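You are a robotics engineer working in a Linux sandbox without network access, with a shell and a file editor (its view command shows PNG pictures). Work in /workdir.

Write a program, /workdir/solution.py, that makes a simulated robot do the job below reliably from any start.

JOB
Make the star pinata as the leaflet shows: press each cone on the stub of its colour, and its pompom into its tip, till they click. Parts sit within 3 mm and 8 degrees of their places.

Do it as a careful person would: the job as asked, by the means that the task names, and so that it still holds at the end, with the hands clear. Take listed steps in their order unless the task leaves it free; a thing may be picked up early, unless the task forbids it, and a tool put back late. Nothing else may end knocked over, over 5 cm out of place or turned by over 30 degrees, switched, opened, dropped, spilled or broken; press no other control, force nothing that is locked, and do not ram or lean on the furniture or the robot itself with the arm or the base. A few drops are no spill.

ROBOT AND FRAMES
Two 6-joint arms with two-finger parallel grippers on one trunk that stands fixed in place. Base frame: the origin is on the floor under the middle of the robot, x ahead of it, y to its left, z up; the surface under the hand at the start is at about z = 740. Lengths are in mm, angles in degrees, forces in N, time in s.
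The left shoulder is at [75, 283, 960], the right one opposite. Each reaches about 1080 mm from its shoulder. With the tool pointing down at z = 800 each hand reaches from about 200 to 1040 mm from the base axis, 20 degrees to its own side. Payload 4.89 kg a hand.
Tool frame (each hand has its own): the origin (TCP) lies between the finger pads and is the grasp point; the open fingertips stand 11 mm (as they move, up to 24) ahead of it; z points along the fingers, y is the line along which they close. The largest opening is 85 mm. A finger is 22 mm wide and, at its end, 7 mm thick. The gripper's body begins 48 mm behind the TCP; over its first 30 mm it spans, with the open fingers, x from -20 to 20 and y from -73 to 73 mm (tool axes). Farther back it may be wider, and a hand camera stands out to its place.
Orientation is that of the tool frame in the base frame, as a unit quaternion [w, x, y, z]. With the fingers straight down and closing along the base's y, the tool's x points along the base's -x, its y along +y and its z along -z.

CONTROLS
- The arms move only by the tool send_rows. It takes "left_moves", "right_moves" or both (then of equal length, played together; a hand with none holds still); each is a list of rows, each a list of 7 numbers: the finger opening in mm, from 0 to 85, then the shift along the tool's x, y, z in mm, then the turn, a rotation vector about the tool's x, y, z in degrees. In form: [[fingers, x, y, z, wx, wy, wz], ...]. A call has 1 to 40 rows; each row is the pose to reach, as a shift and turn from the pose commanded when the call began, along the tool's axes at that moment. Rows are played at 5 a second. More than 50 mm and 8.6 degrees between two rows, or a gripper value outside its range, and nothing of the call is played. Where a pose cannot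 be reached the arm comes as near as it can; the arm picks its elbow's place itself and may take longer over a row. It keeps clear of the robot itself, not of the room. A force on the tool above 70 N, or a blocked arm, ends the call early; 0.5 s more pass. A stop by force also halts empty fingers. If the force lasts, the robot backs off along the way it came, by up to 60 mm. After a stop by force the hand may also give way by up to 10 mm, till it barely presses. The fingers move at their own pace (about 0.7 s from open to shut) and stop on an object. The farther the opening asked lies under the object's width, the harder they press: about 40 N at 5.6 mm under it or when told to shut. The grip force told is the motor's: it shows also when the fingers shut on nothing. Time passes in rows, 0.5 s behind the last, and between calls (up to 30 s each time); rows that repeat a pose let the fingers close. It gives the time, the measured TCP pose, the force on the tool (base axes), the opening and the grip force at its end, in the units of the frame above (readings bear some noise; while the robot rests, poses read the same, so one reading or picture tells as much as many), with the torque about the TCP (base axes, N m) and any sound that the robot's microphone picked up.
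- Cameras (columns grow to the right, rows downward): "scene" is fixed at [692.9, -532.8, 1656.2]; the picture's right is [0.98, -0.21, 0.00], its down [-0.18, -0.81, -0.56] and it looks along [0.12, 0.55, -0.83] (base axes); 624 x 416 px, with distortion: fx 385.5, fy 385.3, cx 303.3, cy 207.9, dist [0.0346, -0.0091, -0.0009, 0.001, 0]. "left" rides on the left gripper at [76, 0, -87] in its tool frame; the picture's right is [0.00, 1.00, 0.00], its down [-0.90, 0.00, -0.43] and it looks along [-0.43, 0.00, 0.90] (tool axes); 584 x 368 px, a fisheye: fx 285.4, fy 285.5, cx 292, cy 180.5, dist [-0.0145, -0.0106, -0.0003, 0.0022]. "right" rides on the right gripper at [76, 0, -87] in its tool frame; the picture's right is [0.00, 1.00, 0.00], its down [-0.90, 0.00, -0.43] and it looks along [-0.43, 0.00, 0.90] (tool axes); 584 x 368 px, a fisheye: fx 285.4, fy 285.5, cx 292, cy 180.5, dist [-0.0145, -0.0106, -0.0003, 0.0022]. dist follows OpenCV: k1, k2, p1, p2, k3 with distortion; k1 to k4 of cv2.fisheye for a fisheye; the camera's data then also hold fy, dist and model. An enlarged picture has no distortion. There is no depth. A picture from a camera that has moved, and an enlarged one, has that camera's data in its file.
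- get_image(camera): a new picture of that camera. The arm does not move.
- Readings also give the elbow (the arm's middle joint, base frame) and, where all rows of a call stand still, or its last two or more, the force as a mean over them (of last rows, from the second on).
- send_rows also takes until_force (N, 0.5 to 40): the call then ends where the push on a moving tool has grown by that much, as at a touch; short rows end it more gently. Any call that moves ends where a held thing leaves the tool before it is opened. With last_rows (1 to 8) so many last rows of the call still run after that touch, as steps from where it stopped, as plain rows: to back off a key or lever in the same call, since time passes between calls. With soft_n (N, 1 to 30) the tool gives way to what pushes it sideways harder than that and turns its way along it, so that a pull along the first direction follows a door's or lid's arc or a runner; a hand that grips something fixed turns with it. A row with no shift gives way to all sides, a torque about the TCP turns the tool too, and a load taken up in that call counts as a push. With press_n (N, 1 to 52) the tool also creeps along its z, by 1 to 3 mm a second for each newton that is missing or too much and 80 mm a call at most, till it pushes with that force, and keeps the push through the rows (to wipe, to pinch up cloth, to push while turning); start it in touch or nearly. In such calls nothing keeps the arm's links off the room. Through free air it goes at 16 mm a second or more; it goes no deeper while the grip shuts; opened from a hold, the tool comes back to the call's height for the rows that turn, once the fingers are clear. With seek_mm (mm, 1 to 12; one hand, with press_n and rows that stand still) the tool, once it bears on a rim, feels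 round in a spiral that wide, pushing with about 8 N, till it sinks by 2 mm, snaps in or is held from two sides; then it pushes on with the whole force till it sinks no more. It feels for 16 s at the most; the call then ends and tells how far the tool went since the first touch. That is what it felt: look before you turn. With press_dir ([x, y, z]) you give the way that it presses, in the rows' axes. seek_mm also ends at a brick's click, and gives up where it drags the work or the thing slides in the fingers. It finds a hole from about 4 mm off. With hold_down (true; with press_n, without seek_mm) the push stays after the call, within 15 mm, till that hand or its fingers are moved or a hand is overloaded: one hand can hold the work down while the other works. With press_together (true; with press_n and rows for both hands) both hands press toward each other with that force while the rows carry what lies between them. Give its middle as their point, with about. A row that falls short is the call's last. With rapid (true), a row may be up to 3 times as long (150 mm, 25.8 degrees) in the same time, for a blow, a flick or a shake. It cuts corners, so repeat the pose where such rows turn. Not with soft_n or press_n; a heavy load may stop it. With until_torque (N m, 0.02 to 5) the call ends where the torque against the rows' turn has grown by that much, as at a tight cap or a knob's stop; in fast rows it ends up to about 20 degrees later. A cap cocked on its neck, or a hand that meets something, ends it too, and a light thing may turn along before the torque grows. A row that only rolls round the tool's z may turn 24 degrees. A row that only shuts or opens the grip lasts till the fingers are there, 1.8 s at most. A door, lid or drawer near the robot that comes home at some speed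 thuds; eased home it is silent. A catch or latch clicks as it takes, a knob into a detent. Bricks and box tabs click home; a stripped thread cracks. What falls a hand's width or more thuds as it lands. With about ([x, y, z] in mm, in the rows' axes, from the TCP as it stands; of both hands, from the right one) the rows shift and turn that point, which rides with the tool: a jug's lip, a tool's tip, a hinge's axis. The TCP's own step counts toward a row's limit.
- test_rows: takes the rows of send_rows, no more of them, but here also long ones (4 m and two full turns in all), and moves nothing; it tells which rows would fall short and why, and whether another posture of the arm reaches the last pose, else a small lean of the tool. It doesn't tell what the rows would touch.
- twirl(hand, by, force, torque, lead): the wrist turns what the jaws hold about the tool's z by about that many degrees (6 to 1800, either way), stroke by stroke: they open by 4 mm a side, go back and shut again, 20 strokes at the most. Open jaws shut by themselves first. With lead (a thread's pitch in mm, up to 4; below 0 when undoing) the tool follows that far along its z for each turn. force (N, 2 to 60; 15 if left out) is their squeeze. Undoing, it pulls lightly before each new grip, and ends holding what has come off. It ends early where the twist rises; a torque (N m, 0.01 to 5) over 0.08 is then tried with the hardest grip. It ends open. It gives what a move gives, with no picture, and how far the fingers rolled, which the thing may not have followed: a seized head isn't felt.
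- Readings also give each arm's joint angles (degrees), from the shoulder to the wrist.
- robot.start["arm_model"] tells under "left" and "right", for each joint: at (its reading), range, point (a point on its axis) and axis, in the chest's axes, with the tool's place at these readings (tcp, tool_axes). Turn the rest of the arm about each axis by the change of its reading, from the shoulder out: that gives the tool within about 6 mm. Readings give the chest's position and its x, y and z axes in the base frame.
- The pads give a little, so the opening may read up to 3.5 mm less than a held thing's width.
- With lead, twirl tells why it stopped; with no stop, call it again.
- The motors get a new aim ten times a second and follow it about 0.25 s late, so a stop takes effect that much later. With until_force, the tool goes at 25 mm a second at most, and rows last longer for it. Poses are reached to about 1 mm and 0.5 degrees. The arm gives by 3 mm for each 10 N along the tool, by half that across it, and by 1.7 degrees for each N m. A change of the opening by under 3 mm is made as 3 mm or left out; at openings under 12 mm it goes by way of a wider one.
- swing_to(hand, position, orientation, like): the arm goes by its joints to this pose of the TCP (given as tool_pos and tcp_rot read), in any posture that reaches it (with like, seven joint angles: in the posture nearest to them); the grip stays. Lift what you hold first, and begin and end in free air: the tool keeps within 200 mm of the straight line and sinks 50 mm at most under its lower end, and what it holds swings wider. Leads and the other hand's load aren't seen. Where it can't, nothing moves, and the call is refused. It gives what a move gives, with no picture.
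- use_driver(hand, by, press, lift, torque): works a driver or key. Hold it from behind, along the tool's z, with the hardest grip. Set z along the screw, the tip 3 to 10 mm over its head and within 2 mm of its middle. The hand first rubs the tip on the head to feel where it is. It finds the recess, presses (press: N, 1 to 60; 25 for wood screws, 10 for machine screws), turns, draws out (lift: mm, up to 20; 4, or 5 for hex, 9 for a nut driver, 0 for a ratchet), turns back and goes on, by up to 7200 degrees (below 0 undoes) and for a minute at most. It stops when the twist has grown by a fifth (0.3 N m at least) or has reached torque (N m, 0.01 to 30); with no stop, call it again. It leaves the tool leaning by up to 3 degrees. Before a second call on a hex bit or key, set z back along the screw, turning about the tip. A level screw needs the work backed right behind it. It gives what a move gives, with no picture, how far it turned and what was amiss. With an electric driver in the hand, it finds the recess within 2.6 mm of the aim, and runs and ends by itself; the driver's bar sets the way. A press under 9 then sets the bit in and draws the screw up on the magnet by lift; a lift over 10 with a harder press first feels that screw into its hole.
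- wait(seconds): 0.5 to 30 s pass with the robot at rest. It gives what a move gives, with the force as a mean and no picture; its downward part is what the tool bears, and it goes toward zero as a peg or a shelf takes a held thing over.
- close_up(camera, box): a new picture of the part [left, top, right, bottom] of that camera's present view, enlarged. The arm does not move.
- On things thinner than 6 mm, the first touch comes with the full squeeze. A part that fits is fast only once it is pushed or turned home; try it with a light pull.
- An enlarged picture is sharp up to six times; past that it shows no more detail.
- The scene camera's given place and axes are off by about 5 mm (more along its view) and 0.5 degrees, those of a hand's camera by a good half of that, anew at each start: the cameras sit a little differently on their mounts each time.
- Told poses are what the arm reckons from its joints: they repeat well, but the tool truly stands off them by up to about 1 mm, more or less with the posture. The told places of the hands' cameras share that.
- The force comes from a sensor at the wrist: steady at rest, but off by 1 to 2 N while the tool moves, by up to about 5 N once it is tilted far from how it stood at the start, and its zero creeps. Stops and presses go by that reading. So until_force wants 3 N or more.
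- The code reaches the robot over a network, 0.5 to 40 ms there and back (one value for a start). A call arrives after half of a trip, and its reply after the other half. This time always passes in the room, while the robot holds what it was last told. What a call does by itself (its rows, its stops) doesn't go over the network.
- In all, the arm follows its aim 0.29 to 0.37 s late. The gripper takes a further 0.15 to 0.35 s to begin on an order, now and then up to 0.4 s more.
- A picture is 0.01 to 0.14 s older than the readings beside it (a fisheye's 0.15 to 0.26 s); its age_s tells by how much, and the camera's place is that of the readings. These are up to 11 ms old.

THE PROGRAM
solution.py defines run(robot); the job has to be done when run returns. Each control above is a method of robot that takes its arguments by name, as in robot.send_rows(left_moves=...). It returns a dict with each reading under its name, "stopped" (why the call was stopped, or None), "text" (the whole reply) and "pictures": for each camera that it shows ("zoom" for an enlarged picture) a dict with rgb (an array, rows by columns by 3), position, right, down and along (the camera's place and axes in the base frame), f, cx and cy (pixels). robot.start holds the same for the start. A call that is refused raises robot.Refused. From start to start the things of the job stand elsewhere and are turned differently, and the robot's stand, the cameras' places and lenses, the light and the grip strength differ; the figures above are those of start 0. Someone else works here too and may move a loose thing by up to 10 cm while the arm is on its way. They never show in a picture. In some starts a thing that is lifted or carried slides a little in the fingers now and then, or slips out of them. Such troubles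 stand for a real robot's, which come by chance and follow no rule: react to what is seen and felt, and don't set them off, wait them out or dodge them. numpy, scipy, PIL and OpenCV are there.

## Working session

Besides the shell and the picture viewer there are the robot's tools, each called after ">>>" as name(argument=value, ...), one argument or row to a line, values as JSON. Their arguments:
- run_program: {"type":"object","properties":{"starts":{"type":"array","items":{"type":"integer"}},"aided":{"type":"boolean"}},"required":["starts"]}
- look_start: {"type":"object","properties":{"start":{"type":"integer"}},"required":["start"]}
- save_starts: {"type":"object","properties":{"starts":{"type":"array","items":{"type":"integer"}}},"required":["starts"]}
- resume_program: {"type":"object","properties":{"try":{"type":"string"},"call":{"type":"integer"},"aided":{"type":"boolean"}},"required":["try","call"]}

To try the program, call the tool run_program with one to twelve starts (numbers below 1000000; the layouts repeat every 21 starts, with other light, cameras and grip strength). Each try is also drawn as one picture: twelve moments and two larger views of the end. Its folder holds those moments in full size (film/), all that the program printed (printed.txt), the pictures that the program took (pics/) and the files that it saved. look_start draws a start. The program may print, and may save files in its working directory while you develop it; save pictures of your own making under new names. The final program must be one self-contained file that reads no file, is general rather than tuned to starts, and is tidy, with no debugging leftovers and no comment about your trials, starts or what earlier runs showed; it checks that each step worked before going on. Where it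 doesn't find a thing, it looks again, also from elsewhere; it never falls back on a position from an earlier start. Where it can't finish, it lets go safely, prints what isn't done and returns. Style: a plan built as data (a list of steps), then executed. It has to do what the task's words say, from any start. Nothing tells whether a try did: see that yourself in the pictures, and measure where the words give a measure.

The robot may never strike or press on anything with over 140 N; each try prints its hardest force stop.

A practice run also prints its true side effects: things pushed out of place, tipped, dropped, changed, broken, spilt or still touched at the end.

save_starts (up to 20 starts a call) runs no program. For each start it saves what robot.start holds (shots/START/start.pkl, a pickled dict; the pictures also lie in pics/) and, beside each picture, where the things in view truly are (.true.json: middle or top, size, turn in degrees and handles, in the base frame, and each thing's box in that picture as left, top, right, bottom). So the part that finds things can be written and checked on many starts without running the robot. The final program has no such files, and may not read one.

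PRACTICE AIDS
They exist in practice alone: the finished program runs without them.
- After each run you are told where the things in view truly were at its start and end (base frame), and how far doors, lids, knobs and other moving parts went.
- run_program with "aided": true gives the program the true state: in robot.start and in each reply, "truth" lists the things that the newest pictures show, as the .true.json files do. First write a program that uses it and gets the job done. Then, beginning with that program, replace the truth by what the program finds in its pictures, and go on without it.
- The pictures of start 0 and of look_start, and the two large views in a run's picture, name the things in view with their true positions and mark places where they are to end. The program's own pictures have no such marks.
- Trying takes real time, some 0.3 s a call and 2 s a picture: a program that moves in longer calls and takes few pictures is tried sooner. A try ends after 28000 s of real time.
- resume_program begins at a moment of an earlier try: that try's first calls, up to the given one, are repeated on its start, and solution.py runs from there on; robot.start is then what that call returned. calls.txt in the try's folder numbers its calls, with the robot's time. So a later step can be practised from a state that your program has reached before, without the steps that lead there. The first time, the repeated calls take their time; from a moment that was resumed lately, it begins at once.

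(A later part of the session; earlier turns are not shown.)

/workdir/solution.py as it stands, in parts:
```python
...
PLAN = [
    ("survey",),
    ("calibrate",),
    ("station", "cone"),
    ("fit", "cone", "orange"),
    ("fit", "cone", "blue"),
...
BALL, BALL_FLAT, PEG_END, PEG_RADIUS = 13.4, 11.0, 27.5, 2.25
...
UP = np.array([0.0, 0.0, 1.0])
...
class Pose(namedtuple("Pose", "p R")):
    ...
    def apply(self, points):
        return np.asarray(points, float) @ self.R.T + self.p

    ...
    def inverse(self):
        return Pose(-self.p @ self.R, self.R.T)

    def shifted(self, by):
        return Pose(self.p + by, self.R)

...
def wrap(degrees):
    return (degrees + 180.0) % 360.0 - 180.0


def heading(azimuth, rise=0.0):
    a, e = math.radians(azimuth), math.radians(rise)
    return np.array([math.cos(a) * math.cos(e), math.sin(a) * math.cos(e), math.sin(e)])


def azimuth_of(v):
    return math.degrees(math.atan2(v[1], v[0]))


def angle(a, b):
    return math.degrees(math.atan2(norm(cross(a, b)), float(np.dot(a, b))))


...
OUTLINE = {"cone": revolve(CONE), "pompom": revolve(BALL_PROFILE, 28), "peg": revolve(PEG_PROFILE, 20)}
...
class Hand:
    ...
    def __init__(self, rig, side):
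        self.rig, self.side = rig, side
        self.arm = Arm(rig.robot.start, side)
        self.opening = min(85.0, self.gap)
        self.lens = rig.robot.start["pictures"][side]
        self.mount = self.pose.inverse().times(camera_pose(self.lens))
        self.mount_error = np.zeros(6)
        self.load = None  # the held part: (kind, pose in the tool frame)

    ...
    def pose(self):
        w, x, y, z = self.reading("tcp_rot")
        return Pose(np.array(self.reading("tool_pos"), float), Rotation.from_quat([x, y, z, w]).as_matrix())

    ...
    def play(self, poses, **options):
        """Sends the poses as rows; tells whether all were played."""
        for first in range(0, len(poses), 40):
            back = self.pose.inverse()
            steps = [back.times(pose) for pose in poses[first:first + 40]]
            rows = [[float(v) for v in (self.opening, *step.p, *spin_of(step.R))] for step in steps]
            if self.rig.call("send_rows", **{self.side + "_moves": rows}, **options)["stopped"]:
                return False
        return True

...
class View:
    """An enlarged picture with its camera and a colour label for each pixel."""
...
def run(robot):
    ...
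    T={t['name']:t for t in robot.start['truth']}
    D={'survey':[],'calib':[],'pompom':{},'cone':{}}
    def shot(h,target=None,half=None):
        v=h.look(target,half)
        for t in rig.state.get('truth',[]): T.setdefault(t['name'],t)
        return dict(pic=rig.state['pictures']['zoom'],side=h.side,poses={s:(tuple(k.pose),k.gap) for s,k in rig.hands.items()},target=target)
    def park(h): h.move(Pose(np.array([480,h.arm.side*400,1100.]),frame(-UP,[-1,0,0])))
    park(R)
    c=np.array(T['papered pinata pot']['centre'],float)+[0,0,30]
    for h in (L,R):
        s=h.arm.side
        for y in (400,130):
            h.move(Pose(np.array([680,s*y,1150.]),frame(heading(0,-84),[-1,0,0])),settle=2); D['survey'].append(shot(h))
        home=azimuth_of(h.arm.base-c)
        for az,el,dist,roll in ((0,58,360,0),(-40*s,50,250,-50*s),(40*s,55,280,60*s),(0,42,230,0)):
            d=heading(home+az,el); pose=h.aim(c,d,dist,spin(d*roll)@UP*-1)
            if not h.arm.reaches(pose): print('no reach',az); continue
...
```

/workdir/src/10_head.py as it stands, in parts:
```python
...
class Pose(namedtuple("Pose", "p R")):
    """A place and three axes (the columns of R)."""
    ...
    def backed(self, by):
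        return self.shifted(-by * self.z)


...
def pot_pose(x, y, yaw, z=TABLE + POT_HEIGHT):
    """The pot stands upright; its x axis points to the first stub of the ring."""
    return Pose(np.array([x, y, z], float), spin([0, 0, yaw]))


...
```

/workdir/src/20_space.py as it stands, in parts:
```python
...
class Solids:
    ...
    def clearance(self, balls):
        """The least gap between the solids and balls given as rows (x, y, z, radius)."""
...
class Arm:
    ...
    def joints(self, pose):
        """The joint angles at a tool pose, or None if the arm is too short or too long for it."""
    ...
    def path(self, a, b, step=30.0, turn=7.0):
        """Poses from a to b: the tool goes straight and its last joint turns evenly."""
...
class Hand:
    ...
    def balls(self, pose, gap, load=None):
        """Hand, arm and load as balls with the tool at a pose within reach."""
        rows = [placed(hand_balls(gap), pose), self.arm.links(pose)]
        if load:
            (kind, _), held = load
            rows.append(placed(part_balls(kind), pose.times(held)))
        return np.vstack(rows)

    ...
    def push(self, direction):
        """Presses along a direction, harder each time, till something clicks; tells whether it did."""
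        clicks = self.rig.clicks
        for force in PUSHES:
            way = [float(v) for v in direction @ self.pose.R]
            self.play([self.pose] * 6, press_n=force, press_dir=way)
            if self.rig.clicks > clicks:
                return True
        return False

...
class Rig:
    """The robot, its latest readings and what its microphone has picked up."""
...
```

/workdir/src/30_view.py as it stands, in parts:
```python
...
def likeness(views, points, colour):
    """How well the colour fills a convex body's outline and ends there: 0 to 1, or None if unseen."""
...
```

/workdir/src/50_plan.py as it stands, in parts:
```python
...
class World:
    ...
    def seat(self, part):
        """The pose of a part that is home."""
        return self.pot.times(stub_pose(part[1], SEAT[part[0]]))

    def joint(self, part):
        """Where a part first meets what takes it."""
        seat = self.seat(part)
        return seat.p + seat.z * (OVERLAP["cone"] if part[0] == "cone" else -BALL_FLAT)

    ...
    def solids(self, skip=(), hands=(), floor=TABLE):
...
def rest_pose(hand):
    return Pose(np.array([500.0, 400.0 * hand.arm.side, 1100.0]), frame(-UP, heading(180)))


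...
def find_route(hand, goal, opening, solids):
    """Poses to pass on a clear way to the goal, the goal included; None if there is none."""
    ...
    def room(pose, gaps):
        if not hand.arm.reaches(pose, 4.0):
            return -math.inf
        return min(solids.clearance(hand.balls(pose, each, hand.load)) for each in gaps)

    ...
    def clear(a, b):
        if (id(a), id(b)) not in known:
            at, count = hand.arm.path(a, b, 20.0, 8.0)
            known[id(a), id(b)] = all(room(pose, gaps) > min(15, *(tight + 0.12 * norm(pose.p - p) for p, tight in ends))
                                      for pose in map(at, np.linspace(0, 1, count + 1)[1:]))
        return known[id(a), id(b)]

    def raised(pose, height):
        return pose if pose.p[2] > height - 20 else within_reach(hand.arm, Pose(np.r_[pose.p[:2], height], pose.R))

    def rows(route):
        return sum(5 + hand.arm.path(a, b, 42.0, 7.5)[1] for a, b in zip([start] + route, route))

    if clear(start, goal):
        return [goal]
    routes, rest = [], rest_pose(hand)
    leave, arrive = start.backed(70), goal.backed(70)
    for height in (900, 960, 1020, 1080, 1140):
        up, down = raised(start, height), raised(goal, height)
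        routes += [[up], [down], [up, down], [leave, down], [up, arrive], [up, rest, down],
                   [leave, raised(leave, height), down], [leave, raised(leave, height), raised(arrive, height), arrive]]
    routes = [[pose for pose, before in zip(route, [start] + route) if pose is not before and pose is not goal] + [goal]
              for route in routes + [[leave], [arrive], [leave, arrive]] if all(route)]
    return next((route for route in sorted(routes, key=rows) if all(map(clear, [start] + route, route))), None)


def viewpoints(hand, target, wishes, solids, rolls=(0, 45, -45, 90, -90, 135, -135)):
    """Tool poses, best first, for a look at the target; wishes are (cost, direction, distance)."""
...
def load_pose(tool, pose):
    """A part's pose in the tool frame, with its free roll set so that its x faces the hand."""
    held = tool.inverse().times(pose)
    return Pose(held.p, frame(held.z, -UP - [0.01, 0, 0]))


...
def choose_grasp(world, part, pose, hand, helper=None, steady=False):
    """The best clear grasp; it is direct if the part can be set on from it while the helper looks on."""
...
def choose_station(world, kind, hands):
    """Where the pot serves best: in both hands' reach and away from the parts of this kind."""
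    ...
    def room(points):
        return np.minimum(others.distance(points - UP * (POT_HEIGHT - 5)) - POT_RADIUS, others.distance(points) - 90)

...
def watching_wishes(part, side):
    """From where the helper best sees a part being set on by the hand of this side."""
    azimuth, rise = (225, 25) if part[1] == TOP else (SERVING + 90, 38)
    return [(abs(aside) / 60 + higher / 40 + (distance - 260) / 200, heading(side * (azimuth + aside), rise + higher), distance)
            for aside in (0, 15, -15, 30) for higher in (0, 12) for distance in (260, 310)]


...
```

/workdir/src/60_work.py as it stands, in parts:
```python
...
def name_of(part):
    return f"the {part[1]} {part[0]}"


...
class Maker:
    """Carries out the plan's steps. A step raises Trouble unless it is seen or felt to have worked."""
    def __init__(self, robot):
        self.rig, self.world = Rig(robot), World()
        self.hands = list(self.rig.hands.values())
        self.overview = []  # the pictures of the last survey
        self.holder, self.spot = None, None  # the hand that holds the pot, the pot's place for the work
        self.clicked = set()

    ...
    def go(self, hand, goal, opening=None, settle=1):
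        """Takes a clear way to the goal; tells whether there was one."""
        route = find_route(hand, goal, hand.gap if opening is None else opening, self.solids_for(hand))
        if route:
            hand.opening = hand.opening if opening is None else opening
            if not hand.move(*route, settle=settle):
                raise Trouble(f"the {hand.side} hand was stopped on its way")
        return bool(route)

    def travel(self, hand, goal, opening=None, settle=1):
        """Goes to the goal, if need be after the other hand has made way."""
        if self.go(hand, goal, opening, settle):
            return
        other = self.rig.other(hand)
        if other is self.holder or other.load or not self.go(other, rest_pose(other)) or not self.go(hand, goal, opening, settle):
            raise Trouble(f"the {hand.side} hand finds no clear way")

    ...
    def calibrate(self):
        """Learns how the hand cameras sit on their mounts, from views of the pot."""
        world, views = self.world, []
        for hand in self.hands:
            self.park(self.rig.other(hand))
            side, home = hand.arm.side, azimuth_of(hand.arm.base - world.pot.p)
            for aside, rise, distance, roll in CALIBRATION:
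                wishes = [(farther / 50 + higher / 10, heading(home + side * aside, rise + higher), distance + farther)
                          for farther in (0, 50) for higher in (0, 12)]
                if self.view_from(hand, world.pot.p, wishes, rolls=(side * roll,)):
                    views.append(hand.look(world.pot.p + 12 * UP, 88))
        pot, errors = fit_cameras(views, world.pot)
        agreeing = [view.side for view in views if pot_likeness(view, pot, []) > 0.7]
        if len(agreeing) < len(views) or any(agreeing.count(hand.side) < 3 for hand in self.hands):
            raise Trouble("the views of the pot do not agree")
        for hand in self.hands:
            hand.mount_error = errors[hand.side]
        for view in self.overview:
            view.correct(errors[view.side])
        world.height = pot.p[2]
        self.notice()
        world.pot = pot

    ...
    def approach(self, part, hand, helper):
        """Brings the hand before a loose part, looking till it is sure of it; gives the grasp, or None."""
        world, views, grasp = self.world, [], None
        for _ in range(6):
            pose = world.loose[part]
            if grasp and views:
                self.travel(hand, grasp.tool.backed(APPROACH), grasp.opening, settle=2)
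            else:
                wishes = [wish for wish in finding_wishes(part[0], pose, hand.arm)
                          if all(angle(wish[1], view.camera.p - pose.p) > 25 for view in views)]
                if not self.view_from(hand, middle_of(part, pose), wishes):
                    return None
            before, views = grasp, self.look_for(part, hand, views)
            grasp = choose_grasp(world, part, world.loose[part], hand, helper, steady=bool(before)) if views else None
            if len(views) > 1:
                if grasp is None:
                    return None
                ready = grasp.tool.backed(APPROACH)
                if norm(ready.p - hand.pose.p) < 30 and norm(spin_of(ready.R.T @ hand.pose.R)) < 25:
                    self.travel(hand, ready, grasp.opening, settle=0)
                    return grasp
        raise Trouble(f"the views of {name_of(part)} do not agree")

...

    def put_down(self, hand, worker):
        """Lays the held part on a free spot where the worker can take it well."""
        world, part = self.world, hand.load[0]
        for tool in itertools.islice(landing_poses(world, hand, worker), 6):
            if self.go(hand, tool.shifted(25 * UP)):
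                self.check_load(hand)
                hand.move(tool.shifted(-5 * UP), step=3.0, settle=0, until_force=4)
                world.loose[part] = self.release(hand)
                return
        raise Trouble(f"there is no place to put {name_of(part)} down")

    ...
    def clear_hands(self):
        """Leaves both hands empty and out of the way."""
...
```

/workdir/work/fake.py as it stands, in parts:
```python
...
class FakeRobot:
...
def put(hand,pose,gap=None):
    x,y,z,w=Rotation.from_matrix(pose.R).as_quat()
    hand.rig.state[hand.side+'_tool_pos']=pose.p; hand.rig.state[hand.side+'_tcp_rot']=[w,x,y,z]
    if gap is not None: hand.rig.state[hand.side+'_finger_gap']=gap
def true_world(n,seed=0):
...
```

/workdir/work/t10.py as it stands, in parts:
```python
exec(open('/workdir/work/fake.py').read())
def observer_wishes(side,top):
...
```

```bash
    left = list(itertools.dropwhile(lambda step: carry_out(maker, step), PLAN))
    try:
        maker.clear_hands()
    except Trouble as trouble:
        print(f"The hands are not clear: {trouble}")
    print("Not done: " + ", ".join(" ".join(step) for step in left) if left else "The star pinata is finished.")
E
python - <<'E'
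def sub(path, old, new):
    s=open(path).read(); assert s.count(old)==1,(path,old,s.count(old)); open(path,'w').write(s.replace(old,new))
sub('/workdir/src/20_space.py','''            rows.append(placed(part_balls(load[0]), pose.times(load[1])))''','''            (kind, _), held = load
            rows.append(placed(part_balls(kind), pose.times(held)))''')
sub('/workdir/src/20_space.py','''# the held part: (kind, pose in the tool frame)''','''# the held part and its pose in the tool frame''')
sub('/workdir/src/50_plan.py','''def landing_poses(world, part, hand, worker):''','''def landing_poses(world, hand, worker):''')
sub('/workdir/src/50_plan.py','''    kind, load = hand.load
''','''    (kind, _), load = hand.load
''')
sub('/workdir/src/40_find.py','''def after_slip(''','''def resting_pompom(views, colour, centre):
    """The pose of a loose pompom whose ball has been found."""
    pose = Pose(centre, frame(find_axis(views, centre, colour, resting_axes(centre))))
    spread = [2, 2, 2 if len(views) > 1 else 0.7, 4, 4]
    pose = nudged(pose, fit_outlines(views, [part_pieces(("pompom", colour))], lambda x: [nudged(pose, x)], spread, (2, 1.5, 1)).x)
    return Pose(pose.p, np.eye(3)) if angle(pose.z, UP) < 12 else pose


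def after_slip(''')
E
sed -i 's/w.load=(part\[0\],L)/w.load=(part,L)/; s/landing_poses(W,part,w,w)/landing_poses(W,w,w)/' work/t10.py
cat > work/t12.py <<'E'
exec(open('/workdir/work/lib.py').read())
T=D['truth']
views=[mk(s) for s in D['calib']]
pot,err=fit_cameras(views,pot_pose(781,20,-39+120+2)); print(pot.p,err)
for d in (0,1,2,4,8,16): print(d,np.array([pot_likeness(v,slid(pot,[d*.7,d*.7,0]),[]) for v in views]))
E
python work/t12.py; (python work/t10.py 0 1 2 3 4 5 6 7 8 9 > work/p0.txt & python work/t10.py 10 11 12 13 14 15 16 17 18 19 > work/p1.txt; wait); grep -h -E "==|None|NO GRASP|SHIFT" work/p0.txt work/p1.txt
```

```text
[778.72  22.66 830.93] {'left': array([ 0.71,  0.72, -4.15,  0.  , -0.06,  0.33]), 'right': array([-0.63, -1.22, -3.28, -0.16, -0.43, -0.1 ])}
0 [0.97 0.97 0.97 0.98 0.96 0.97 0.96 0.95]
1 [0.94 0.94 0.94 0.95 0.93 0.95 0.95 0.93]
2 [0.89 0.89 0.9  0.9  0.9  0.91 0.91 0.91]
4 [0.8  0.8  0.82 0.81 0.82 0.84 0.81 0.86]
8 [0.65 0.65 0.69 0.67 0.7  0.71 0.67 0.75]
16 [0.47 0.47 0.53 0.48 0.53 0.56 0.5  0.63]
== start 0 [779.  22.] leaflet True
== start 1 [791.  21.] leaflet True
== start 2 [795.  81.] leaflet False
   pom ora [ 692. -220.  754.] 66 cost 4.7 SHIFT lean 66 flip +0.0 tilt 0 at [ 0.  0. 20.] open 37 route 1 landing (array([ 860. , -460. ,  754.5]), 66) 4.2s
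   pom pur [ 908. -348.  754.] 66 cost 4.9 SHIFT lean 66 flip +0.0 tilt 0 at [ 4.5  0.  20. ] open 37 route 1 landing (array([ 860. , -460. ,  754.5]), 66) 4.0s
== start 3 [859.  84.] leaflet False
   pom pin [ 929. -372.  754.] 66 cost 4.5 SHIFT lean 66 flip +0.4 tilt 0 at [ 0.  0. 20.] open 37 route 1 landing (array([ 840. , -440. ,  754.5]), 66) 4.6s
== start 4 [769.  32.] leaflet False
   con pin [799. 297. 774.] 101 cost 1.6 direct lean 60 flip +0.9 tilt 41 at [-12.99   0.    23.5 ] open 58 route None set 0.4 turn 10 route None 2.2s
== start 5 [811. -17.] leaflet False
== start 6 [804.  -2.] leaflet True
== start 7 [851. 112.] leaflet True
== start 8 [802. 116.] leaflet False
   pom blu [ 727. -271.  754.] 66 cost 4.9 SHIFT lean 66 flip +0.0 tilt 0 at [ 0.  0. 20.] open 37 route 1 landing (array([ 720. , -340. ,  754.5]), 66) 4.5s
== start 9 [ 761. -122.] leaflet True
== start 10 [766. -54.] leaflet False
   pom pur [ 846. -421.  754.] 66 cost 5.0 SHIFT lean 66 flip +0.0 tilt 0 at [-4.5  0.  20. ] open 37 route 1 landing (array([ 820. , -480. ,  754.5]), 66) 4.4s
   pom pin [ 691. -372.  754.] 66 cost 4.8 SHIFT lean 66 flip +0.4 tilt 0 at [-4.5  0.  20. ] open 37 route 1 landing (array([ 720. , -480. ,  754.5]), 66) 3.9s
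== start 11 [821. 149.] leaflet False
== start 12 [801.  31.] leaflet True
   pom ora [ 692. -162.  754.] 66 cost 4.9 SHIFT lean 66 flip +0.4 tilt 0 at [-4.5  0.  20. ] open 37 route 1 landing (array([ 720. , -380. ,  754.5]), 66) 4.2s
== start 13 [787. 143.] leaflet False
   pom pur [ 687. -172.  754.] 75 cost 4.5 SHIFT lean 66 flip +0.0 tilt 9 at [ 0.  0. 20.] open 37 route 1 landing (array([ 800. , -380. ,  754.5]), 66) 4.3s
== start 14 [793.  11.] leaflet True
== start 15 [854. -37.] leaflet False
== start 16 [782. 101.] leaflet True
   con ora [680. 291. 774.] 101 cost 4.8 SHIFT lean 120 flip -0.9 tilt 19 at [12.99 -0.    8.5 ] open 58 route 1 landing (array([770.  , 526.26, 765.58]), 101) 1.8s
== start 17 [898. 178.] leaflet False
   pom pin [ 733. -163.  754.] 66 cost 4.4 SHIFT lean 66 flip -0.3 tilt 0 at [ 0.  0. 20.] open 37 route 1 landing (array([ 760. , -320. ,  754.5]), 66) 4.6s
== start 18 [853.  83.] leaflet False
   pom blu [ 916. -235.  754.] 66 cost 4.3 SHIFT lean 66 flip +0.4 tilt 0 at [ 0.  0. 20.] open 37 route 1 landing (array([ 880. , -380. ,  754.5]), 66) 4.6s
== start 19 [856.  57.] leaflet False
```

```bash
cd /workdir; grep -A8 "start 4 " work/p0.txt; cat > work/t11.py <<'E'
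exec(open('/workdir/work/fake.py').read())
rig=Rig(FakeRobot(4)); W=true_world(4); w,h=rig.hands['left'],rig.hands['right']
W.pot=Pose(choose_station(W,'cone',rig.hands.values()),W.pot.R)
put(h,rest_pose(h),60); put(w,rest_pose(w),57); part=('cone','pink'); pose=W.loose[part]; W.pot=pot_pose(*W.pot.p[:2],112+240)
for c in ('orange','blue','green','red','purple'): del W.loose['cone',c]; W.fitted.append(('cone',c))
put(h,next(viewpoints(h,W.joint(part),watching_wishes(part,1),W.solids(hands=[w]),rolls=(0,45,-45))),60)
g=choose_grasp(W,part,pose,w,h); goal=g.tool.backed(45); print(w.arm.joints(goal),w.arm.joints(w.pose))
at,count=w.arm.path(w.pose,goal,20,8)
for t in np.linspace(0,1,count+1): print(w.arm.joints(at(t)),W.solids(hands=[h]).clearance(w.balls(at(t),58)),W.solids().clearance(w.balls(at(t),58)))
print(find_route(w,goal,58,W.solids(hands=[h])))
E
python work/t11.py
```

```text
== start 4 [769.  32.] leaflet False
  station [750.  10. 830.]
   con ora [871. 293. 774.] 101 cost 0.9 direct lean 76 flip +1.0 tilt 25 at [-13.58   0.    13.39] open 58 route 1 set 0.5 turn 10 route 1 0.5s
   con blu [790. 324. 774.] 101 cost 0.9 direct lean 76 flip +1.0 tilt 25 at [-13.58   0.    13.39] open 58 route 1 set 0.5 turn 10 route 2 0.6s
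   con gre [659. 322. 764.] 97 cost 1.4 direct lean 60 flip +0.9 tilt 37 at [-12.99   0.    23.5 ] open 58 route 1 set 0.4 turn 10 route 1 1.1s
   con red [952. 465. 764.] 100 cost 1.1 direct lean 76 flip +1.0 tilt 26 at [-14.55   0.    19.63] open 58 route 1 set 0.4 turn 10 route 2 0.6s
   con pur [929. 392. 774.] 101 cost 0.9 direct lean 76 flip +1.0 tilt 25 at [-13.58   0.    13.39] open 58 route 1 set 0.5 turn 10 route 1 0.5s
   con pin [799. 297. 774.] 101 cost 1.6 direct lean 60 flip +0.9 tilt 41 at [-12.99   0.    23.5 ] open 58 route None set 0.4 turn 10 route None 2.2s
   con yel [674. 321. 764.] 100 cost 2.3 direct lean 68 flip +0.9 tilt 33 at [-13.91   0.    21.62] open 58 route 1 set 1.3 turn 80 route 2 2.0s
[ -13.41   64.2    41.51   82.59   55.14 -126.76] [ 15.11  -9.55 104.98  95.43  90.    15.11]
[ 15.11  -9.55 104.98  95.43  90.    15.11] 235.90773271732525 330.9566459899431
[ 12.78  -6.96 104.59  97.54  88.22   8.94] 222.24170906965514 311.7965362063752
[ 10.62  -4.27 104.01  99.4   86.45   2.77] 209.84162554829462 292.9475321724708
[  8.59  -1.52 103.23 101.03  84.7   -3.4 ] 195.71414236078755 274.48435761725074
[  6.7    1.31 102.26 102.41  82.96  -9.57] 183.45526311486933 256.49141869960266
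[  4.93   4.18 101.1  103.56  81.25 -15.73] 173.911172688399 239.0643326216841
[  3.27   7.1   99.75 104.47  79.57 -21.9 ] 164.99352970528895 222.3118380647878
[  1.72  10.05  98.22 105.15  77.91 -28.07] 157.520228754872 206.3579825071766
[  0.27  13.04  96.5  105.59  76.28 -34.24] 142.44595373172788 191.22663428005856
[ -1.09  16.05  94.59 105.81  74.68 -40.41] 122.6391260853892 175.99385958102135
[ -2.36  19.09  92.49 105.8   73.11 -46.57] 106.68550668285073 161.37935071775638
[ -3.56  22.16  90.21 105.57  71.56 -52.74] 92.07116142135354 148.24784545597274
[ -4.68  25.25  87.73 105.1   70.05 -58.91] 81.36685254096525 136.91355098457137
[ -5.73  28.37  85.05 104.41  68.56 -65.08] 78.82424412814814 127.05711497853656
[ -6.73  31.53  82.15 103.49  67.1  -71.25] 77.01283537210342 119.32933656785602
[ -7.66  34.73  79.04 102.34  65.66 -77.41] 75.66021259175307 108.50963487066394
[ -8.54  37.98  75.68 100.94  64.25 -83.58] 75.99115237646954 90.63876910453021
[ -9.36  41.29  72.06  99.29  62.87 -89.75] 73.2872499060307 73.90144535041163
[-10.14  44.68  68.14  97.38  61.52 -95.92] 58.88423914012265 58.88423914012265
[ -10.88   48.18   63.88   95.18   60.19 -102.09] 32.582882909120144 32.582882909120144
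[ -11.57   51.82   59.21   92.67   58.89 -108.25] 7.070253070445327 7.070253070445327
[ -12.22   55.65   54.05   89.8    57.61 -114.42] 1.0968714976546883 1.0968714976546883
[ -12.83   59.73   48.23   86.48   56.37 -120.59] -1.0779230112432567 -1.0779230112432567
[ -13.41   64.2    41.51   82.59   55.14 -126.76] 5.164355197871657 5.164355197871657
None
```

```bash
cd /workdir; cat > work/sub.py <<'E'
def sub(path, old, new):
    path='/workdir/src/'+{'h':'10_head','s':'20_space','v':'30_view','f':'40_find','p':'50_plan','w':'60_work'}[path]+'.py'
    s=open(path).read(); assert s.count(old)==1,(path,old,s.count(old)); open(path,'w').write(s.replace(old,new))
E
python - <<'E'
exec(open('/workdir/work/sub.py').read())
sub('p','''    if clear(start, goal):
        return [goal]
    routes, rest = [], rest_pose(hand)
    leave, arrive = start.backed(70), goal.backed(70)
''','''    def way_out(pose):
        ways = [-pose.z, UP] + [heading(azimuth, 25) for azimuth in range(0, 360, 45)]
        return pose.shifted(70 * max(ways, key=lambda way: sum(min(room(pose.shifted(by * way), gaps), by) / by for by in (10, 30, 70))))

    if clear(start, goal):
        return [goal]
    routes, rest = [], rest_pose(hand)
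    leave, arrive = way_out(start), way_out(goal)
''')
sub('w','''            if grasp and views:
                self.travel(hand, grasp.tool.backed(APPROACH), grasp.opening, settle=2)
            else:
''','''            if grasp and not self.go(hand, grasp.tool.backed(APPROACH), grasp.opening, settle=2):
                world.failed.append(grasp.tool)
                grasp = None
            if not grasp:
''')
sub('w','''pot_likeness(view, pot, []) > 0.7]''','''pot_likeness(view, pot, []) > 0.88]''')
E
python work/t11.py | tail -3
cat > work/dev_tail.py <<'E'


# ================================================================== development wrapper (not part of the program)
import base64, pickle, time, traceback, zlib
np.set_printoptions(precision=1, suppress=True, linewidth=200)
DEV = dict(n=0, depth=0, replies=[], truth={}, maker=None)
RESUME = None
STEPS = None


def plain(x):
    if isinstance(x, Pose): return ("__pose", x.p, x.R)
    if isinstance(x, dict): return {k: plain(v) for k, v in x.items()}
    if isinstance(x, (list, tuple)): return type(x)(plain(v) for v in x) if type(x) in (list, tuple) else [plain(v) for v in x]
    return x


def unplain(x):
    if isinstance(x, tuple) and len(x) == 3 and isinstance(x[0], str) and x[0] == "__pose": return Pose(x[1], x[2])
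    if isinstance(x, dict): return {k: unplain(v) for k, v in x.items()}
    if type(x) in (list, tuple): return type(x)(unplain(v) for v in x)
    return x


def snapshot(m):
    return plain(dict(world=dict(vars(m.world)), holder=m.holder and m.holder.side, clicks=m.rig.clicks,
                      maker={k: v for k, v in vars(m).items() if k not in ("rig", "world", "hands", "overview", "holder")},
                      state={k: v for k, v in m.rig.state.items() if k not in ("pictures", "truth", "text")},
                      hands={h.side: dict({k: v for k, v in vars(h).items() if k not in ("rig", "arm", "lens")},
                                          lens=dict(h.lens, rgb=h.lens["rgb"].shape)) for h in m.hands}))


def restore(robot, snap):
    snap = unplain(snap)
    for side, h in snap["hands"].items():
        h["lens"]["rgb"] = np.zeros(h["lens"]["rgb"], np.uint8)

    class Proxy:
        start = dict(snap["state"], pictures={s: h["lens"] for s, h in snap["hands"].items()})
        def __getattr__(self, name): return getattr(robot, name)
    m = Maker(Proxy())
    vars(m.world).update(snap["world"]); vars(m).update(snap["maker"]); m.rig.clicks = snap["clicks"]
    for side, h in snap["hands"].items(): vars(m.rig.hands[side]).update(h)
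    m.holder = snap["holder"] and m.rig.hands[snap["holder"]]
    return m


def log(*a): print("  " * DEV["depth"] + " ".join(str(x) for x in a))


def brief(x):
    if isinstance(x, Grasp): return f"Grasp(cost {x.cost:.1f} {brief(x.tool)} open {x.opening:.0f} direct {x.direct})"
    if isinstance(x, Pose): return f"<{x.p} z az {azimuth_of(x.z):.1f} tilt {angle(x.z, UP):.1f} x az {azimuth_of(x.R[:, 0]):.1f}>"
    if isinstance(x, Hand): return x.side
    if isinstance(x, View): return f"view{getattr(x, 'n', '')}"
    if isinstance(x, (list, tuple)): return "(" + ", ".join(brief(v) for v in x[:4]) + (", ..." if len(x) > 4 else "") + ")"
    if isinstance(x, (float, np.floating)): return f"{x:.2f}"
    return str(x)


_call = Rig.call
def call(self, name, **a):
    r = _call(self, name, **a)
    DEV["n"] += 1
    DEV["replies"].append((DEV["n"], name, a, {k: ({c: {q: w for q, w in p.items() if q != "rgb"} for c, p in v.items()} if k == "pictures" else v) for k, v in r.items()}))
    for t in r.get("truth", []): DEV["truth"][t["name"]] = (DEV["n"], t)
    if name == "send_rows":
        side = "left" if "left_moves" in a else "right"; rows = a[side + "_moves"]
        opts = {k: v for k, v in a.items() if not k.endswith("_moves") and k != "press_dir"}
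        notes = [l for l in r["text"].splitlines() if l.startswith(("heard", "stopped")) or "short" in l or ":" not in l[:32]]
        log(f"#{DEV['n']} t{r['clock']:.0f} {side[0].upper()} {len(rows)} rows {opts or ''} -> {np.array(r[side + '_tool_pos'])} F{np.array(r[side + '_force'])} gap {r[side + '_finger_gap']}", *[n[:150] for n in notes])
    else:
        log(f"#{DEV['n']} t{r['clock']:.0f} {name} {a.get('camera', '')}")
    return r
Rig.call = call

_init = View.__init__
def init(self, *a):
    _init(self, *a); self.n = DEV["n"]
View.__init__ = init


def truth_of(name):
    n, t = DEV["truth"].get(name, (None, None))
    return "" if t is None else f"[truth #{n} {np.array(t['centre'])} tilt {t['tilt']} yaw {t['yaw']}]"


def traced(f, after=None, quiet=False):
    def g(*a, **k):
        if not quiet: log(f.__name__, *[brief(x) for x in a if not isinstance(x, Maker)]); DEV["depth"] += 1
        t = time.process_time()
        try: r = f(*a, **k)
        finally: DEV["depth"] -= not quiet
        if after: log("=", f.__name__, after(r, *a), f"({time.process_time() - t:.1f}s)")
        return r
    g.__name__ = f.__name__
    return g


def pot_line(r, m, *a):
    return f"{m.world.pot.p} yaw {wrap(azimuth_of(m.world.pot.R[:, 0]) - 120):.1f} " + truth_of("papered pinata pot")


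def part_line(part, pose):
    return f"{part[1]} {part[0]} mid {pose.p + pose.z * (45.9 if part[0] == 'cone' else -7)} az {azimuth_of(pose.z):.0f} tilt {angle(pose.z, UP):.0f} " + truth_of(f"{part[1]} {part[0]}")


for _n in ("survey", "station", "present", "fetch", "take", "put_down", "free", "set_on", "press", "check", "hold", "recover", "inspect"):
    setattr(Maker, _n, traced(getattr(Maker, _n)))
Maker.calibrate = traced(Maker.calibrate, lambda r, m: f"{m.world.height:.1f} " + " ".join(str(h.mount_error * [1, 1, 1, 10, 10, 10]) for h in m.hands))
Maker.notice = traced(Maker.notice, lambda r, m: "no pot" if not r else pot_line(r, m) + "".join("\n        " + part_line(*i) for i in m.world.loose.items())
                      + "".join(f"\n        {k} board {brief(b)} " + truth_of(k + " board") for k, b in m.world.boards.items())
                      + f"\n        leaflet {m.world.leaflet and brief(m.world.leaflet[0])}", True)
Maker.locate_pot = traced(Maker.locate_pot, pot_line, True)
Maker.locate = traced(Maker.locate, lambda r, m, part, views: f"{len(r)}/{len(views)} views " + part_line(part, m.world.loose[part])
                      + " like " + brief([likeness([v], m.world.loose[part].apply(OUTLINE["cone" if part[0] == "cone" else "ball"]), part[1]) for v in views]), True)
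Maker.measure = traced(Maker.measure, lambda r, m, part, pose, hand: "unseen" if r is None else
                       f"in seat frame {m.world.seat(part).inverse().apply(r.p)} lean {angle(r.z, m.world.seat(part).z):.1f}"
                       + (f" peg {m.world.seat(part).inverse().apply(r.p - PEG_END * r.z)}" if part[0] == "pompom" else "")
                       + f" moved {r.p - pose.p} {angle(r.z, pose.z):.1f} | " + part_line(part, r) + " | pot " + pot_line(r, m), True)
pot_likeness = traced(pot_likeness, lambda r, *a: brief(r), True)
choose_grasp = traced(choose_grasp, lambda r, w, part, pose, *a: brief(r) + ("" if r is None else " load " + brief(load_pose(r.tool, pose))), True)
_route = find_route
def find_route(*a):
    t = time.process_time(); r = _route(*a); t = time.process_time() - t
    if r is None or t > 1: log("= find_route", r and len(r), f"({t:.1f}s)")
    return r

_carry_out = carry_out
def carry_out(maker, step):
    index = PLAN.index(step)
    print(f"==== step {index} {step} after call {DEV['n']}")
    if not DEV.get("offline"):
        pickle.dump(dict(snapshot(maker), n=DEV["n"], index=index), open(f"state_{index:02d}.pkl", "wb"))
    return _carry_out(maker, step)


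_run = run
def run(robot):
    global Maker
    first = 0
    if RESUME:
        snap = pickle.loads(zlib.decompress(base64.b64decode(RESUME)))
        maker, first, DEV["n"] = restore(robot, snap), snap["index"], snap["n"]
    else:
        maker = Maker(robot)
        for t in robot.start.get("truth", []): DEV["truth"][t["name"]] = (0, t)
    DEV["maker"] = maker
    try:
        steps = PLAN[first:] if STEPS is None else [PLAN[i] for i in STEPS]
        left = list(itertools.dropwhile(lambda step: carry_out(maker, step), steps))
        if not DEV.get("offline"):
            index = PLAN.index(steps[-1]) + 1
            pickle.dump(dict(snapshot(maker), n=DEV["n"], index=index), open(f"state_{index:02d}.pkl", "wb"))
        if STEPS is None: maker.clear_hands()
        print("LEFT", left)
    except Exception:
        print(traceback.format_exc())
    finally:
        if not DEV.get("offline"): pickle.dump(DEV["replies"], open("replies.pkl", "wb"))
E
cat > build.sh <<'E'
#!/bin/bash
# build.sh            -> final solution.py
# build.sh dev [state.pkl|-] [steps python list] [attempts] -> with logging / resume
cd /workdir; cat src/*.py > solution.py
if [ "$1" = dev ]; then
  cat work/dev_tail.py >> solution.py
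  if [ -n "$2" ] && [ "$2" != - ]; then python -c "
import sys,base64,zlib,pickle
b=open('$2','rb').read(); print('RESUME = %r'%base64.b64encode(zlib.compress(b))); print('resume at call',pickle.loads(b)['n'],file=sys.stderr)" >> solution.py; fi
  [ -n "$3" ] && [ "$3" != - ] && echo "STEPS = $3" >> solution.py
  [ -n "$4" ] && echo "ATTEMPTS = $4" >> solution.py
fi
python -m pyflakes solution.py 2>/dev/null; python -c "compile(open('/workdir/solution.py').read(),'s','exec')"; wc -l solution.py
E
chmod +x build.sh; ./build.sh dev - "range(5)" 1
```

```text
       [-0.66, -0.  , -0.75]])), Pose(p=array([813.67, 244.69, 816.93]), R=array([[ 0.21, -0.96, -0.18],
       [-0.73, -0.28,  0.63],
       [-0.66, -0.  , -0.75]]))]
2048 solution.py
```

>>> run_program(
  starts=[0],
  aided=true,
)

```text
start 0: the program ran to its end; ended at 5 s after 3 calls; force stops 0; side effects: none; picture: runs/012_start0/film.png
truly, at the start (base frame, mm): papered pinata pot middle [779.0, 22.0, 812.0], turned -39.0 degrees; yellow cone middle [700.0, 303.0, 767.0], turned -158.0 degrees; red cone middle [880.0, 481.0, 795.0], turned -92.0 degrees; blue cone middle [721.0, 384.0, 765.0], turned 13.0 degrees; orange cone middle [809.0, 313.0, 765.0], turned -113.0 degrees; green cone middle [692.0, 510.0, 765.0], turned 97.0 degrees; pink cone middle [787.0, 380.0, 765.0], turned 2.0 degrees; purple cone middle [870.0, 407.0, 765.0], turned -115.0 degrees; yellow pompom middle [735.0, -210.0, 768.0], turned -90.0 degrees; red pompom middle [800.0, -145.0, 768.0], turned -90.0 degrees; blue pompom middle [865.0, -145.0, 768.0], turned -90.0 degrees; orange pompom middle [683.0, -166.0, 749.0], turned 69.0 degrees; green pompom middle [758.0, -338.0, 750.0], turned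 -19.0 degrees; pink pompom middle [670.0, -310.0, 750.0], turned -125.0 degrees; purple pompom middle [911.0, -279.0, 749.0], turned 60.0 degrees; pompom board middle [800.0, -210.0, 751.0], turned -90.0 degrees
truly, at the end (base frame, mm): papered pinata pot middle [779.0, 22.0, 812.0], turned -39.0 degrees; yellow cone middle [700.0, 303.0, 767.0], turned -158.0 degrees; red cone middle [880.0, 481.0, 795.0], turned -92.0 degrees; blue cone middle [721.0, 384.0, 765.0], turned 13.0 degrees; orange cone middle [809.0, 313.0, 765.0], turned -113.0 degrees; green cone middle [692.0, 510.0, 765.0], turned 97.0 degrees; pink cone middle [787.0, 380.0, 765.0], turned 2.0 degrees; purple cone middle [870.0, 407.0, 765.0], turned -115.0 degrees; yellow pompom middle [735.0, -210.0, 768.0], turned -90.0 degrees; red pompom middle [800.0, -145.0, 768.0], turned -90.0 degrees; blue pompom middle [865.0, -145.0, 768.0], turned -90.0 degrees; orange pompom middle [683.0, -166.0, 749.0], turned 69.0 degrees; green pompom middle [758.0, -338.0, 750.0], turned -19.0 degrees; pink pompom middle [670.0, -310.0, 750.0], turned -125.0 degrees; purple pompom middle [911.0, -279.0, 749.0], turned 60.0 degrees
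==== step 0 ('survey',) after call 0
survey
  #1 t2 R 7 rows  -> [ 500.5 -400.3 1099.9] F[0.4 0.7 0.6] gap 85.2 right joints allow a turn about the tool's z of: [190.0, -160.0]
  #2 t5 L 11 rows  -> [ 729.9  129.9 1150. ] F[-0.3 -0.1 -0.4] gap 85.2 left joints allow a turn about the tool's z of: [180.0, -160.0]
Traceback (most recent call last):
  File "solution.py", line 2037, in run
    left = list(itertools.dropwhile(lambda step: carry_out(maker, step), steps))
  File "solution.py", line 2037, in <lambda>
    left = list(itertools.dropwhile(lambda step: carry_out(maker, step), steps))
                                                 ~~~~~~~~~^^^^^^^^^^^^^
  File "solution.py", line 2021, in carry_out
    return _carry_out(maker, step)
  File "solution.py", line 1872, in carry_out
    getattr(maker, name)(*arguments)
    ~~~~~~~~~~~~~~~~~~~~^^^^^^^^^^^^
  File "solution.py", line 1978, in g
    try: r = f(*a, **k)
             ~^^^^^^^^^
  File "solution.py", line 1442, in survey
    self.overview.append(hand.look())
                         ~~~~~~~~~^^
  File "solution.py", line 508, in look
    picture = self.rig.call("close_up", camera=self.side, box=box)["pictures"]["zoom"]
              ~~~~~~~~~~~~~^^^^^^^^^^^^^^^^^^^^^^^^^^^^^^^^^^^^^^^
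  File "solution.py", line 1959, in call
    log(f"#{DEV['n']} t{r['clock']:.0f} {name} {a.get('camera', '')}")
                        ~^^^^^^^^^
KeyError: 'clock'
```

```bash
cd /workdir; python - <<'E'
s=open('work/dev_tail.py').read()
s=s.replace("""log(f"#{DEV['n']} t{r['clock']:.0f} {name} {a.get('camera', '')}")""","""log(f"#{DEV['n']} {name} {a.get('camera', '')}")""")
s=s.replace("""if l.startswith(("heard", "stopped")) or "short" in l or ":" not in l[:32]]""","""if not l.startswith(("clock", "left_", "right_", "chest", "left joints", "right joints"))]""")
open('work/dev_tail.py','w').write(s)
E
./build.sh dev - "range(5)" 1; wc -l src/*
```

```text
2048 solution.py
  208 src/10_head.py
  325 src/20_space.py
  213 src/30_view.py
  303 src/40_find.py
  321 src/50_plan.py
  516 src/60_work.py
 1886 total
```

>>> run_program(
  starts=[0],
  aided=true,
)

```text
start 0: the program ran to its end; ended at 88 s after 46 calls; force stops 0; side effects: pinata cone orange broken; picture: runs/013_start0/film.png
truly, at the start (base frame, mm): papered pinata pot middle [779.0, 22.0, 812.0], turned -39.0 degrees; yellow cone middle [700.0, 303.0, 767.0], turned -158.0 degrees; red cone middle [880.0, 481.0, 795.0], turned -92.0 degrees; blue cone middle [721.0, 384.0, 765.0], turned 13.0 degrees; orange cone middle [809.0, 313.0, 765.0], turned -113.0 degrees; green cone middle [692.0, 510.0, 765.0], turned 97.0 degrees; pink cone middle [787.0, 380.0, 765.0], turned 2.0 degrees; purple cone middle [870.0, 407.0, 765.0], turned -115.0 degrees; yellow pompom middle [735.0, -210.0, 768.0], turned -90.0 degrees; red pompom middle [800.0, -145.0, 768.0], turned -90.0 degrees; blue pompom middle [865.0, -145.0, 768.0], turned -90.0 degrees; orange pompom middle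 [683.0, -166.0, 749.0], turned 69.0 degrees; green pompom middle [758.0, -338.0, 750.0], turned -19.0 degrees; pink pompom middle [670.0, -310.0, 750.0], turned -125.0 degrees; purple pompom middle [911.0, -279.0, 749.0], turned 60.0 degrees; pompom board middle [800.0, -210.0, 751.0], turned -90.0 degrees
truly, at the end (base frame, mm): papered pinata pot middle [750.0, 19.0, 812.0], turned -9.0 degrees; yellow cone middle [700.0, 303.0, 767.0], turned -158.0 degrees; red cone middle [880.0, 481.0, 795.0], turned -92.0 degrees; blue cone middle [721.0, 384.0, 765.0], turned 13.0 degrees; orange cone middle [808.0, 311.0, 765.0], turned -113.0 degrees; green cone middle [692.0, 510.0, 765.0], turned 97.0 degrees; pink cone middle [787.0, 380.0, 765.0], turned 2.0 degrees; purple cone middle [870.0, 407.0, 765.0], turned -115.0 degrees; yellow pompom middle [735.0, -210.0, 768.0], turned -90.0 degrees; red pompom middle [800.0, -145.0, 768.0], turned -90.0 degrees; blue pompom middle [865.0, -145.0, 768.0], turned -90.0 degrees; orange pompom middle [683.0, -166.0, 749.0], turned 69.0 degrees; green pompom middle [758.0, -338.0, 750.0], turned -19.0 degrees; pink pompom middle [670.0, -310.0, 750.0], turned -125.0 degrees; purple pompom middle [911.0, -279.0, 749.0], turned 60.0 degrees; cone board middle [802.0, 407.0, 744.0], turned -92.0 degrees
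p right
    = pot_likeness 0.95 (0.0s)
    = locate_pot [778.6  22.4 831.1] yaw -38.3 [truth #28 [779.  22. 812.] tilt 0 yaw -39.0] (0.1s)
    #29 t59 R 10 rows {'until_force': 7} -> [778.9  22.9 914.5] F[0.5 0.3 0.4] gap 54.3
    #30 t61 R 2 rows  -> [778.8  23.  914.8] F[-0.4  0.4  0.4] gap 36.0
  #31 t62 R 4 rows  -> [751.1  20.4 914.7] F[3.1 1.5 1.7] gap 36.0
  #32 close_up right
  = pot_likeness 0.94 (0.0s)
  = locate_pot [750.9  19.8 831.1] yaw -38.3 [truth #32 [751.  19. 812.] tilt 0 yaw -39.0] (0.1s)
==== step 3 ('fit', 'cone', 'orange') after call 32
present (cone, orange) left
  hold right 94.62
  #33 t65 R 9 rows  -> [749.4  20.1 914.6] F[0.6 0.9 0.8] gap 35.7
  #34 close_up right
  = pot_likeness 0.93 (0.0s)
  = locate_pot [750.   19.4 831.1] yaw -8.6 [truth #34 [750.  19. 812.] tilt 0 yaw -9.0] (0.1s)
  #35 t66 R 2 rows  -> [749.4  20.1 914.7] F[0.8 0.7 0.5] gap 54.0
  #36 t67 R 2 rows  -> [750.   19.8 953.7] F[0.8 0.  0. ] gap 54.0
  #37 t71 R 13 rows  -> [643.6  26.9 986.3] F[ 1.3  0.  -0.5] gap 80.1
fetch (cone, orange) left
  #38 t74 L 13 rows  -> [811.  312.9 915. ] F[-0.1  0.1  0.4] gap 80.4
  #39 close_up left
  = locate 1/1 views orange cone mid [808.4 312.9 766.7] az 157 tilt 98 [truth #39 [809. 313. 765.] tilt 101 yaw -113.0] like (0.77) (0.3s)
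  = choose_grasp Grasp(cost 1.4 <[828.9 298.3 785. ] z az 18.6 tilt 150.2 x az 151.6> open 58 direct True) load <[-14.6   0.   19.6] z az 0.0 tilt 104.0 x az -180.0> (0.9s)
  #40 t78 L 10 rows  -> [807.2 291.2 824.7] F[ 1.  -1.1 -2.4] gap 58.5
  #41 close_up left
  = locate 2/2 views orange cone mid [808.7 312.5 765.6] az 156 tilt 102 [truth #41 [809. 313. 765.] tilt 101 yaw -113.0] like (0.77, 0.74) (0.6s)
  = choose_grasp Grasp(cost 1.4 <[828.  298.3 785.6] z az 14.0 tilt 147.2 x az 151.0> open 58 direct True) load <[-14.6   0.   19.6] z az -0.0 tilt 104.0 x az 180.0> (0.3s)
  #42 t80 L 1 rows  -> [805.  292.8 823.3] F[ 0.4 -0.8 -2.5] gap 58.5
  take (cone, orange) left Grasp(cost 1.4 <[828.  298.3 785.6] z az 14.0 tilt 147.2 x az 151.0> open 58 direct True)
    #43 t82 L 10 rows {'until_force': 5} -> [827.9 297.5 785.4] F[ 0.5 -1.2 -2.4] gap 58.5
    #44 t85 L 2 rows  -> [827.7 297.7 785.8] F[ 0.3 -1.3 -2.1] gap 36.9 heard: crack
    #45 t87 L 2 rows  -> [827.7 297.7 785.8] F[ 0.3 -1.2 -2.6] gap 58.8
    #46 t88 L 6 rows  -> [805.  293.4 822.8] F[ 0.4 -1.5 -3. ] gap 58.8
fit cone orange: the fingers did not get round the orange cone
LEFT [('fit', 'cone', 'orange'), ('fit', 'cone', 'blue')]
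```

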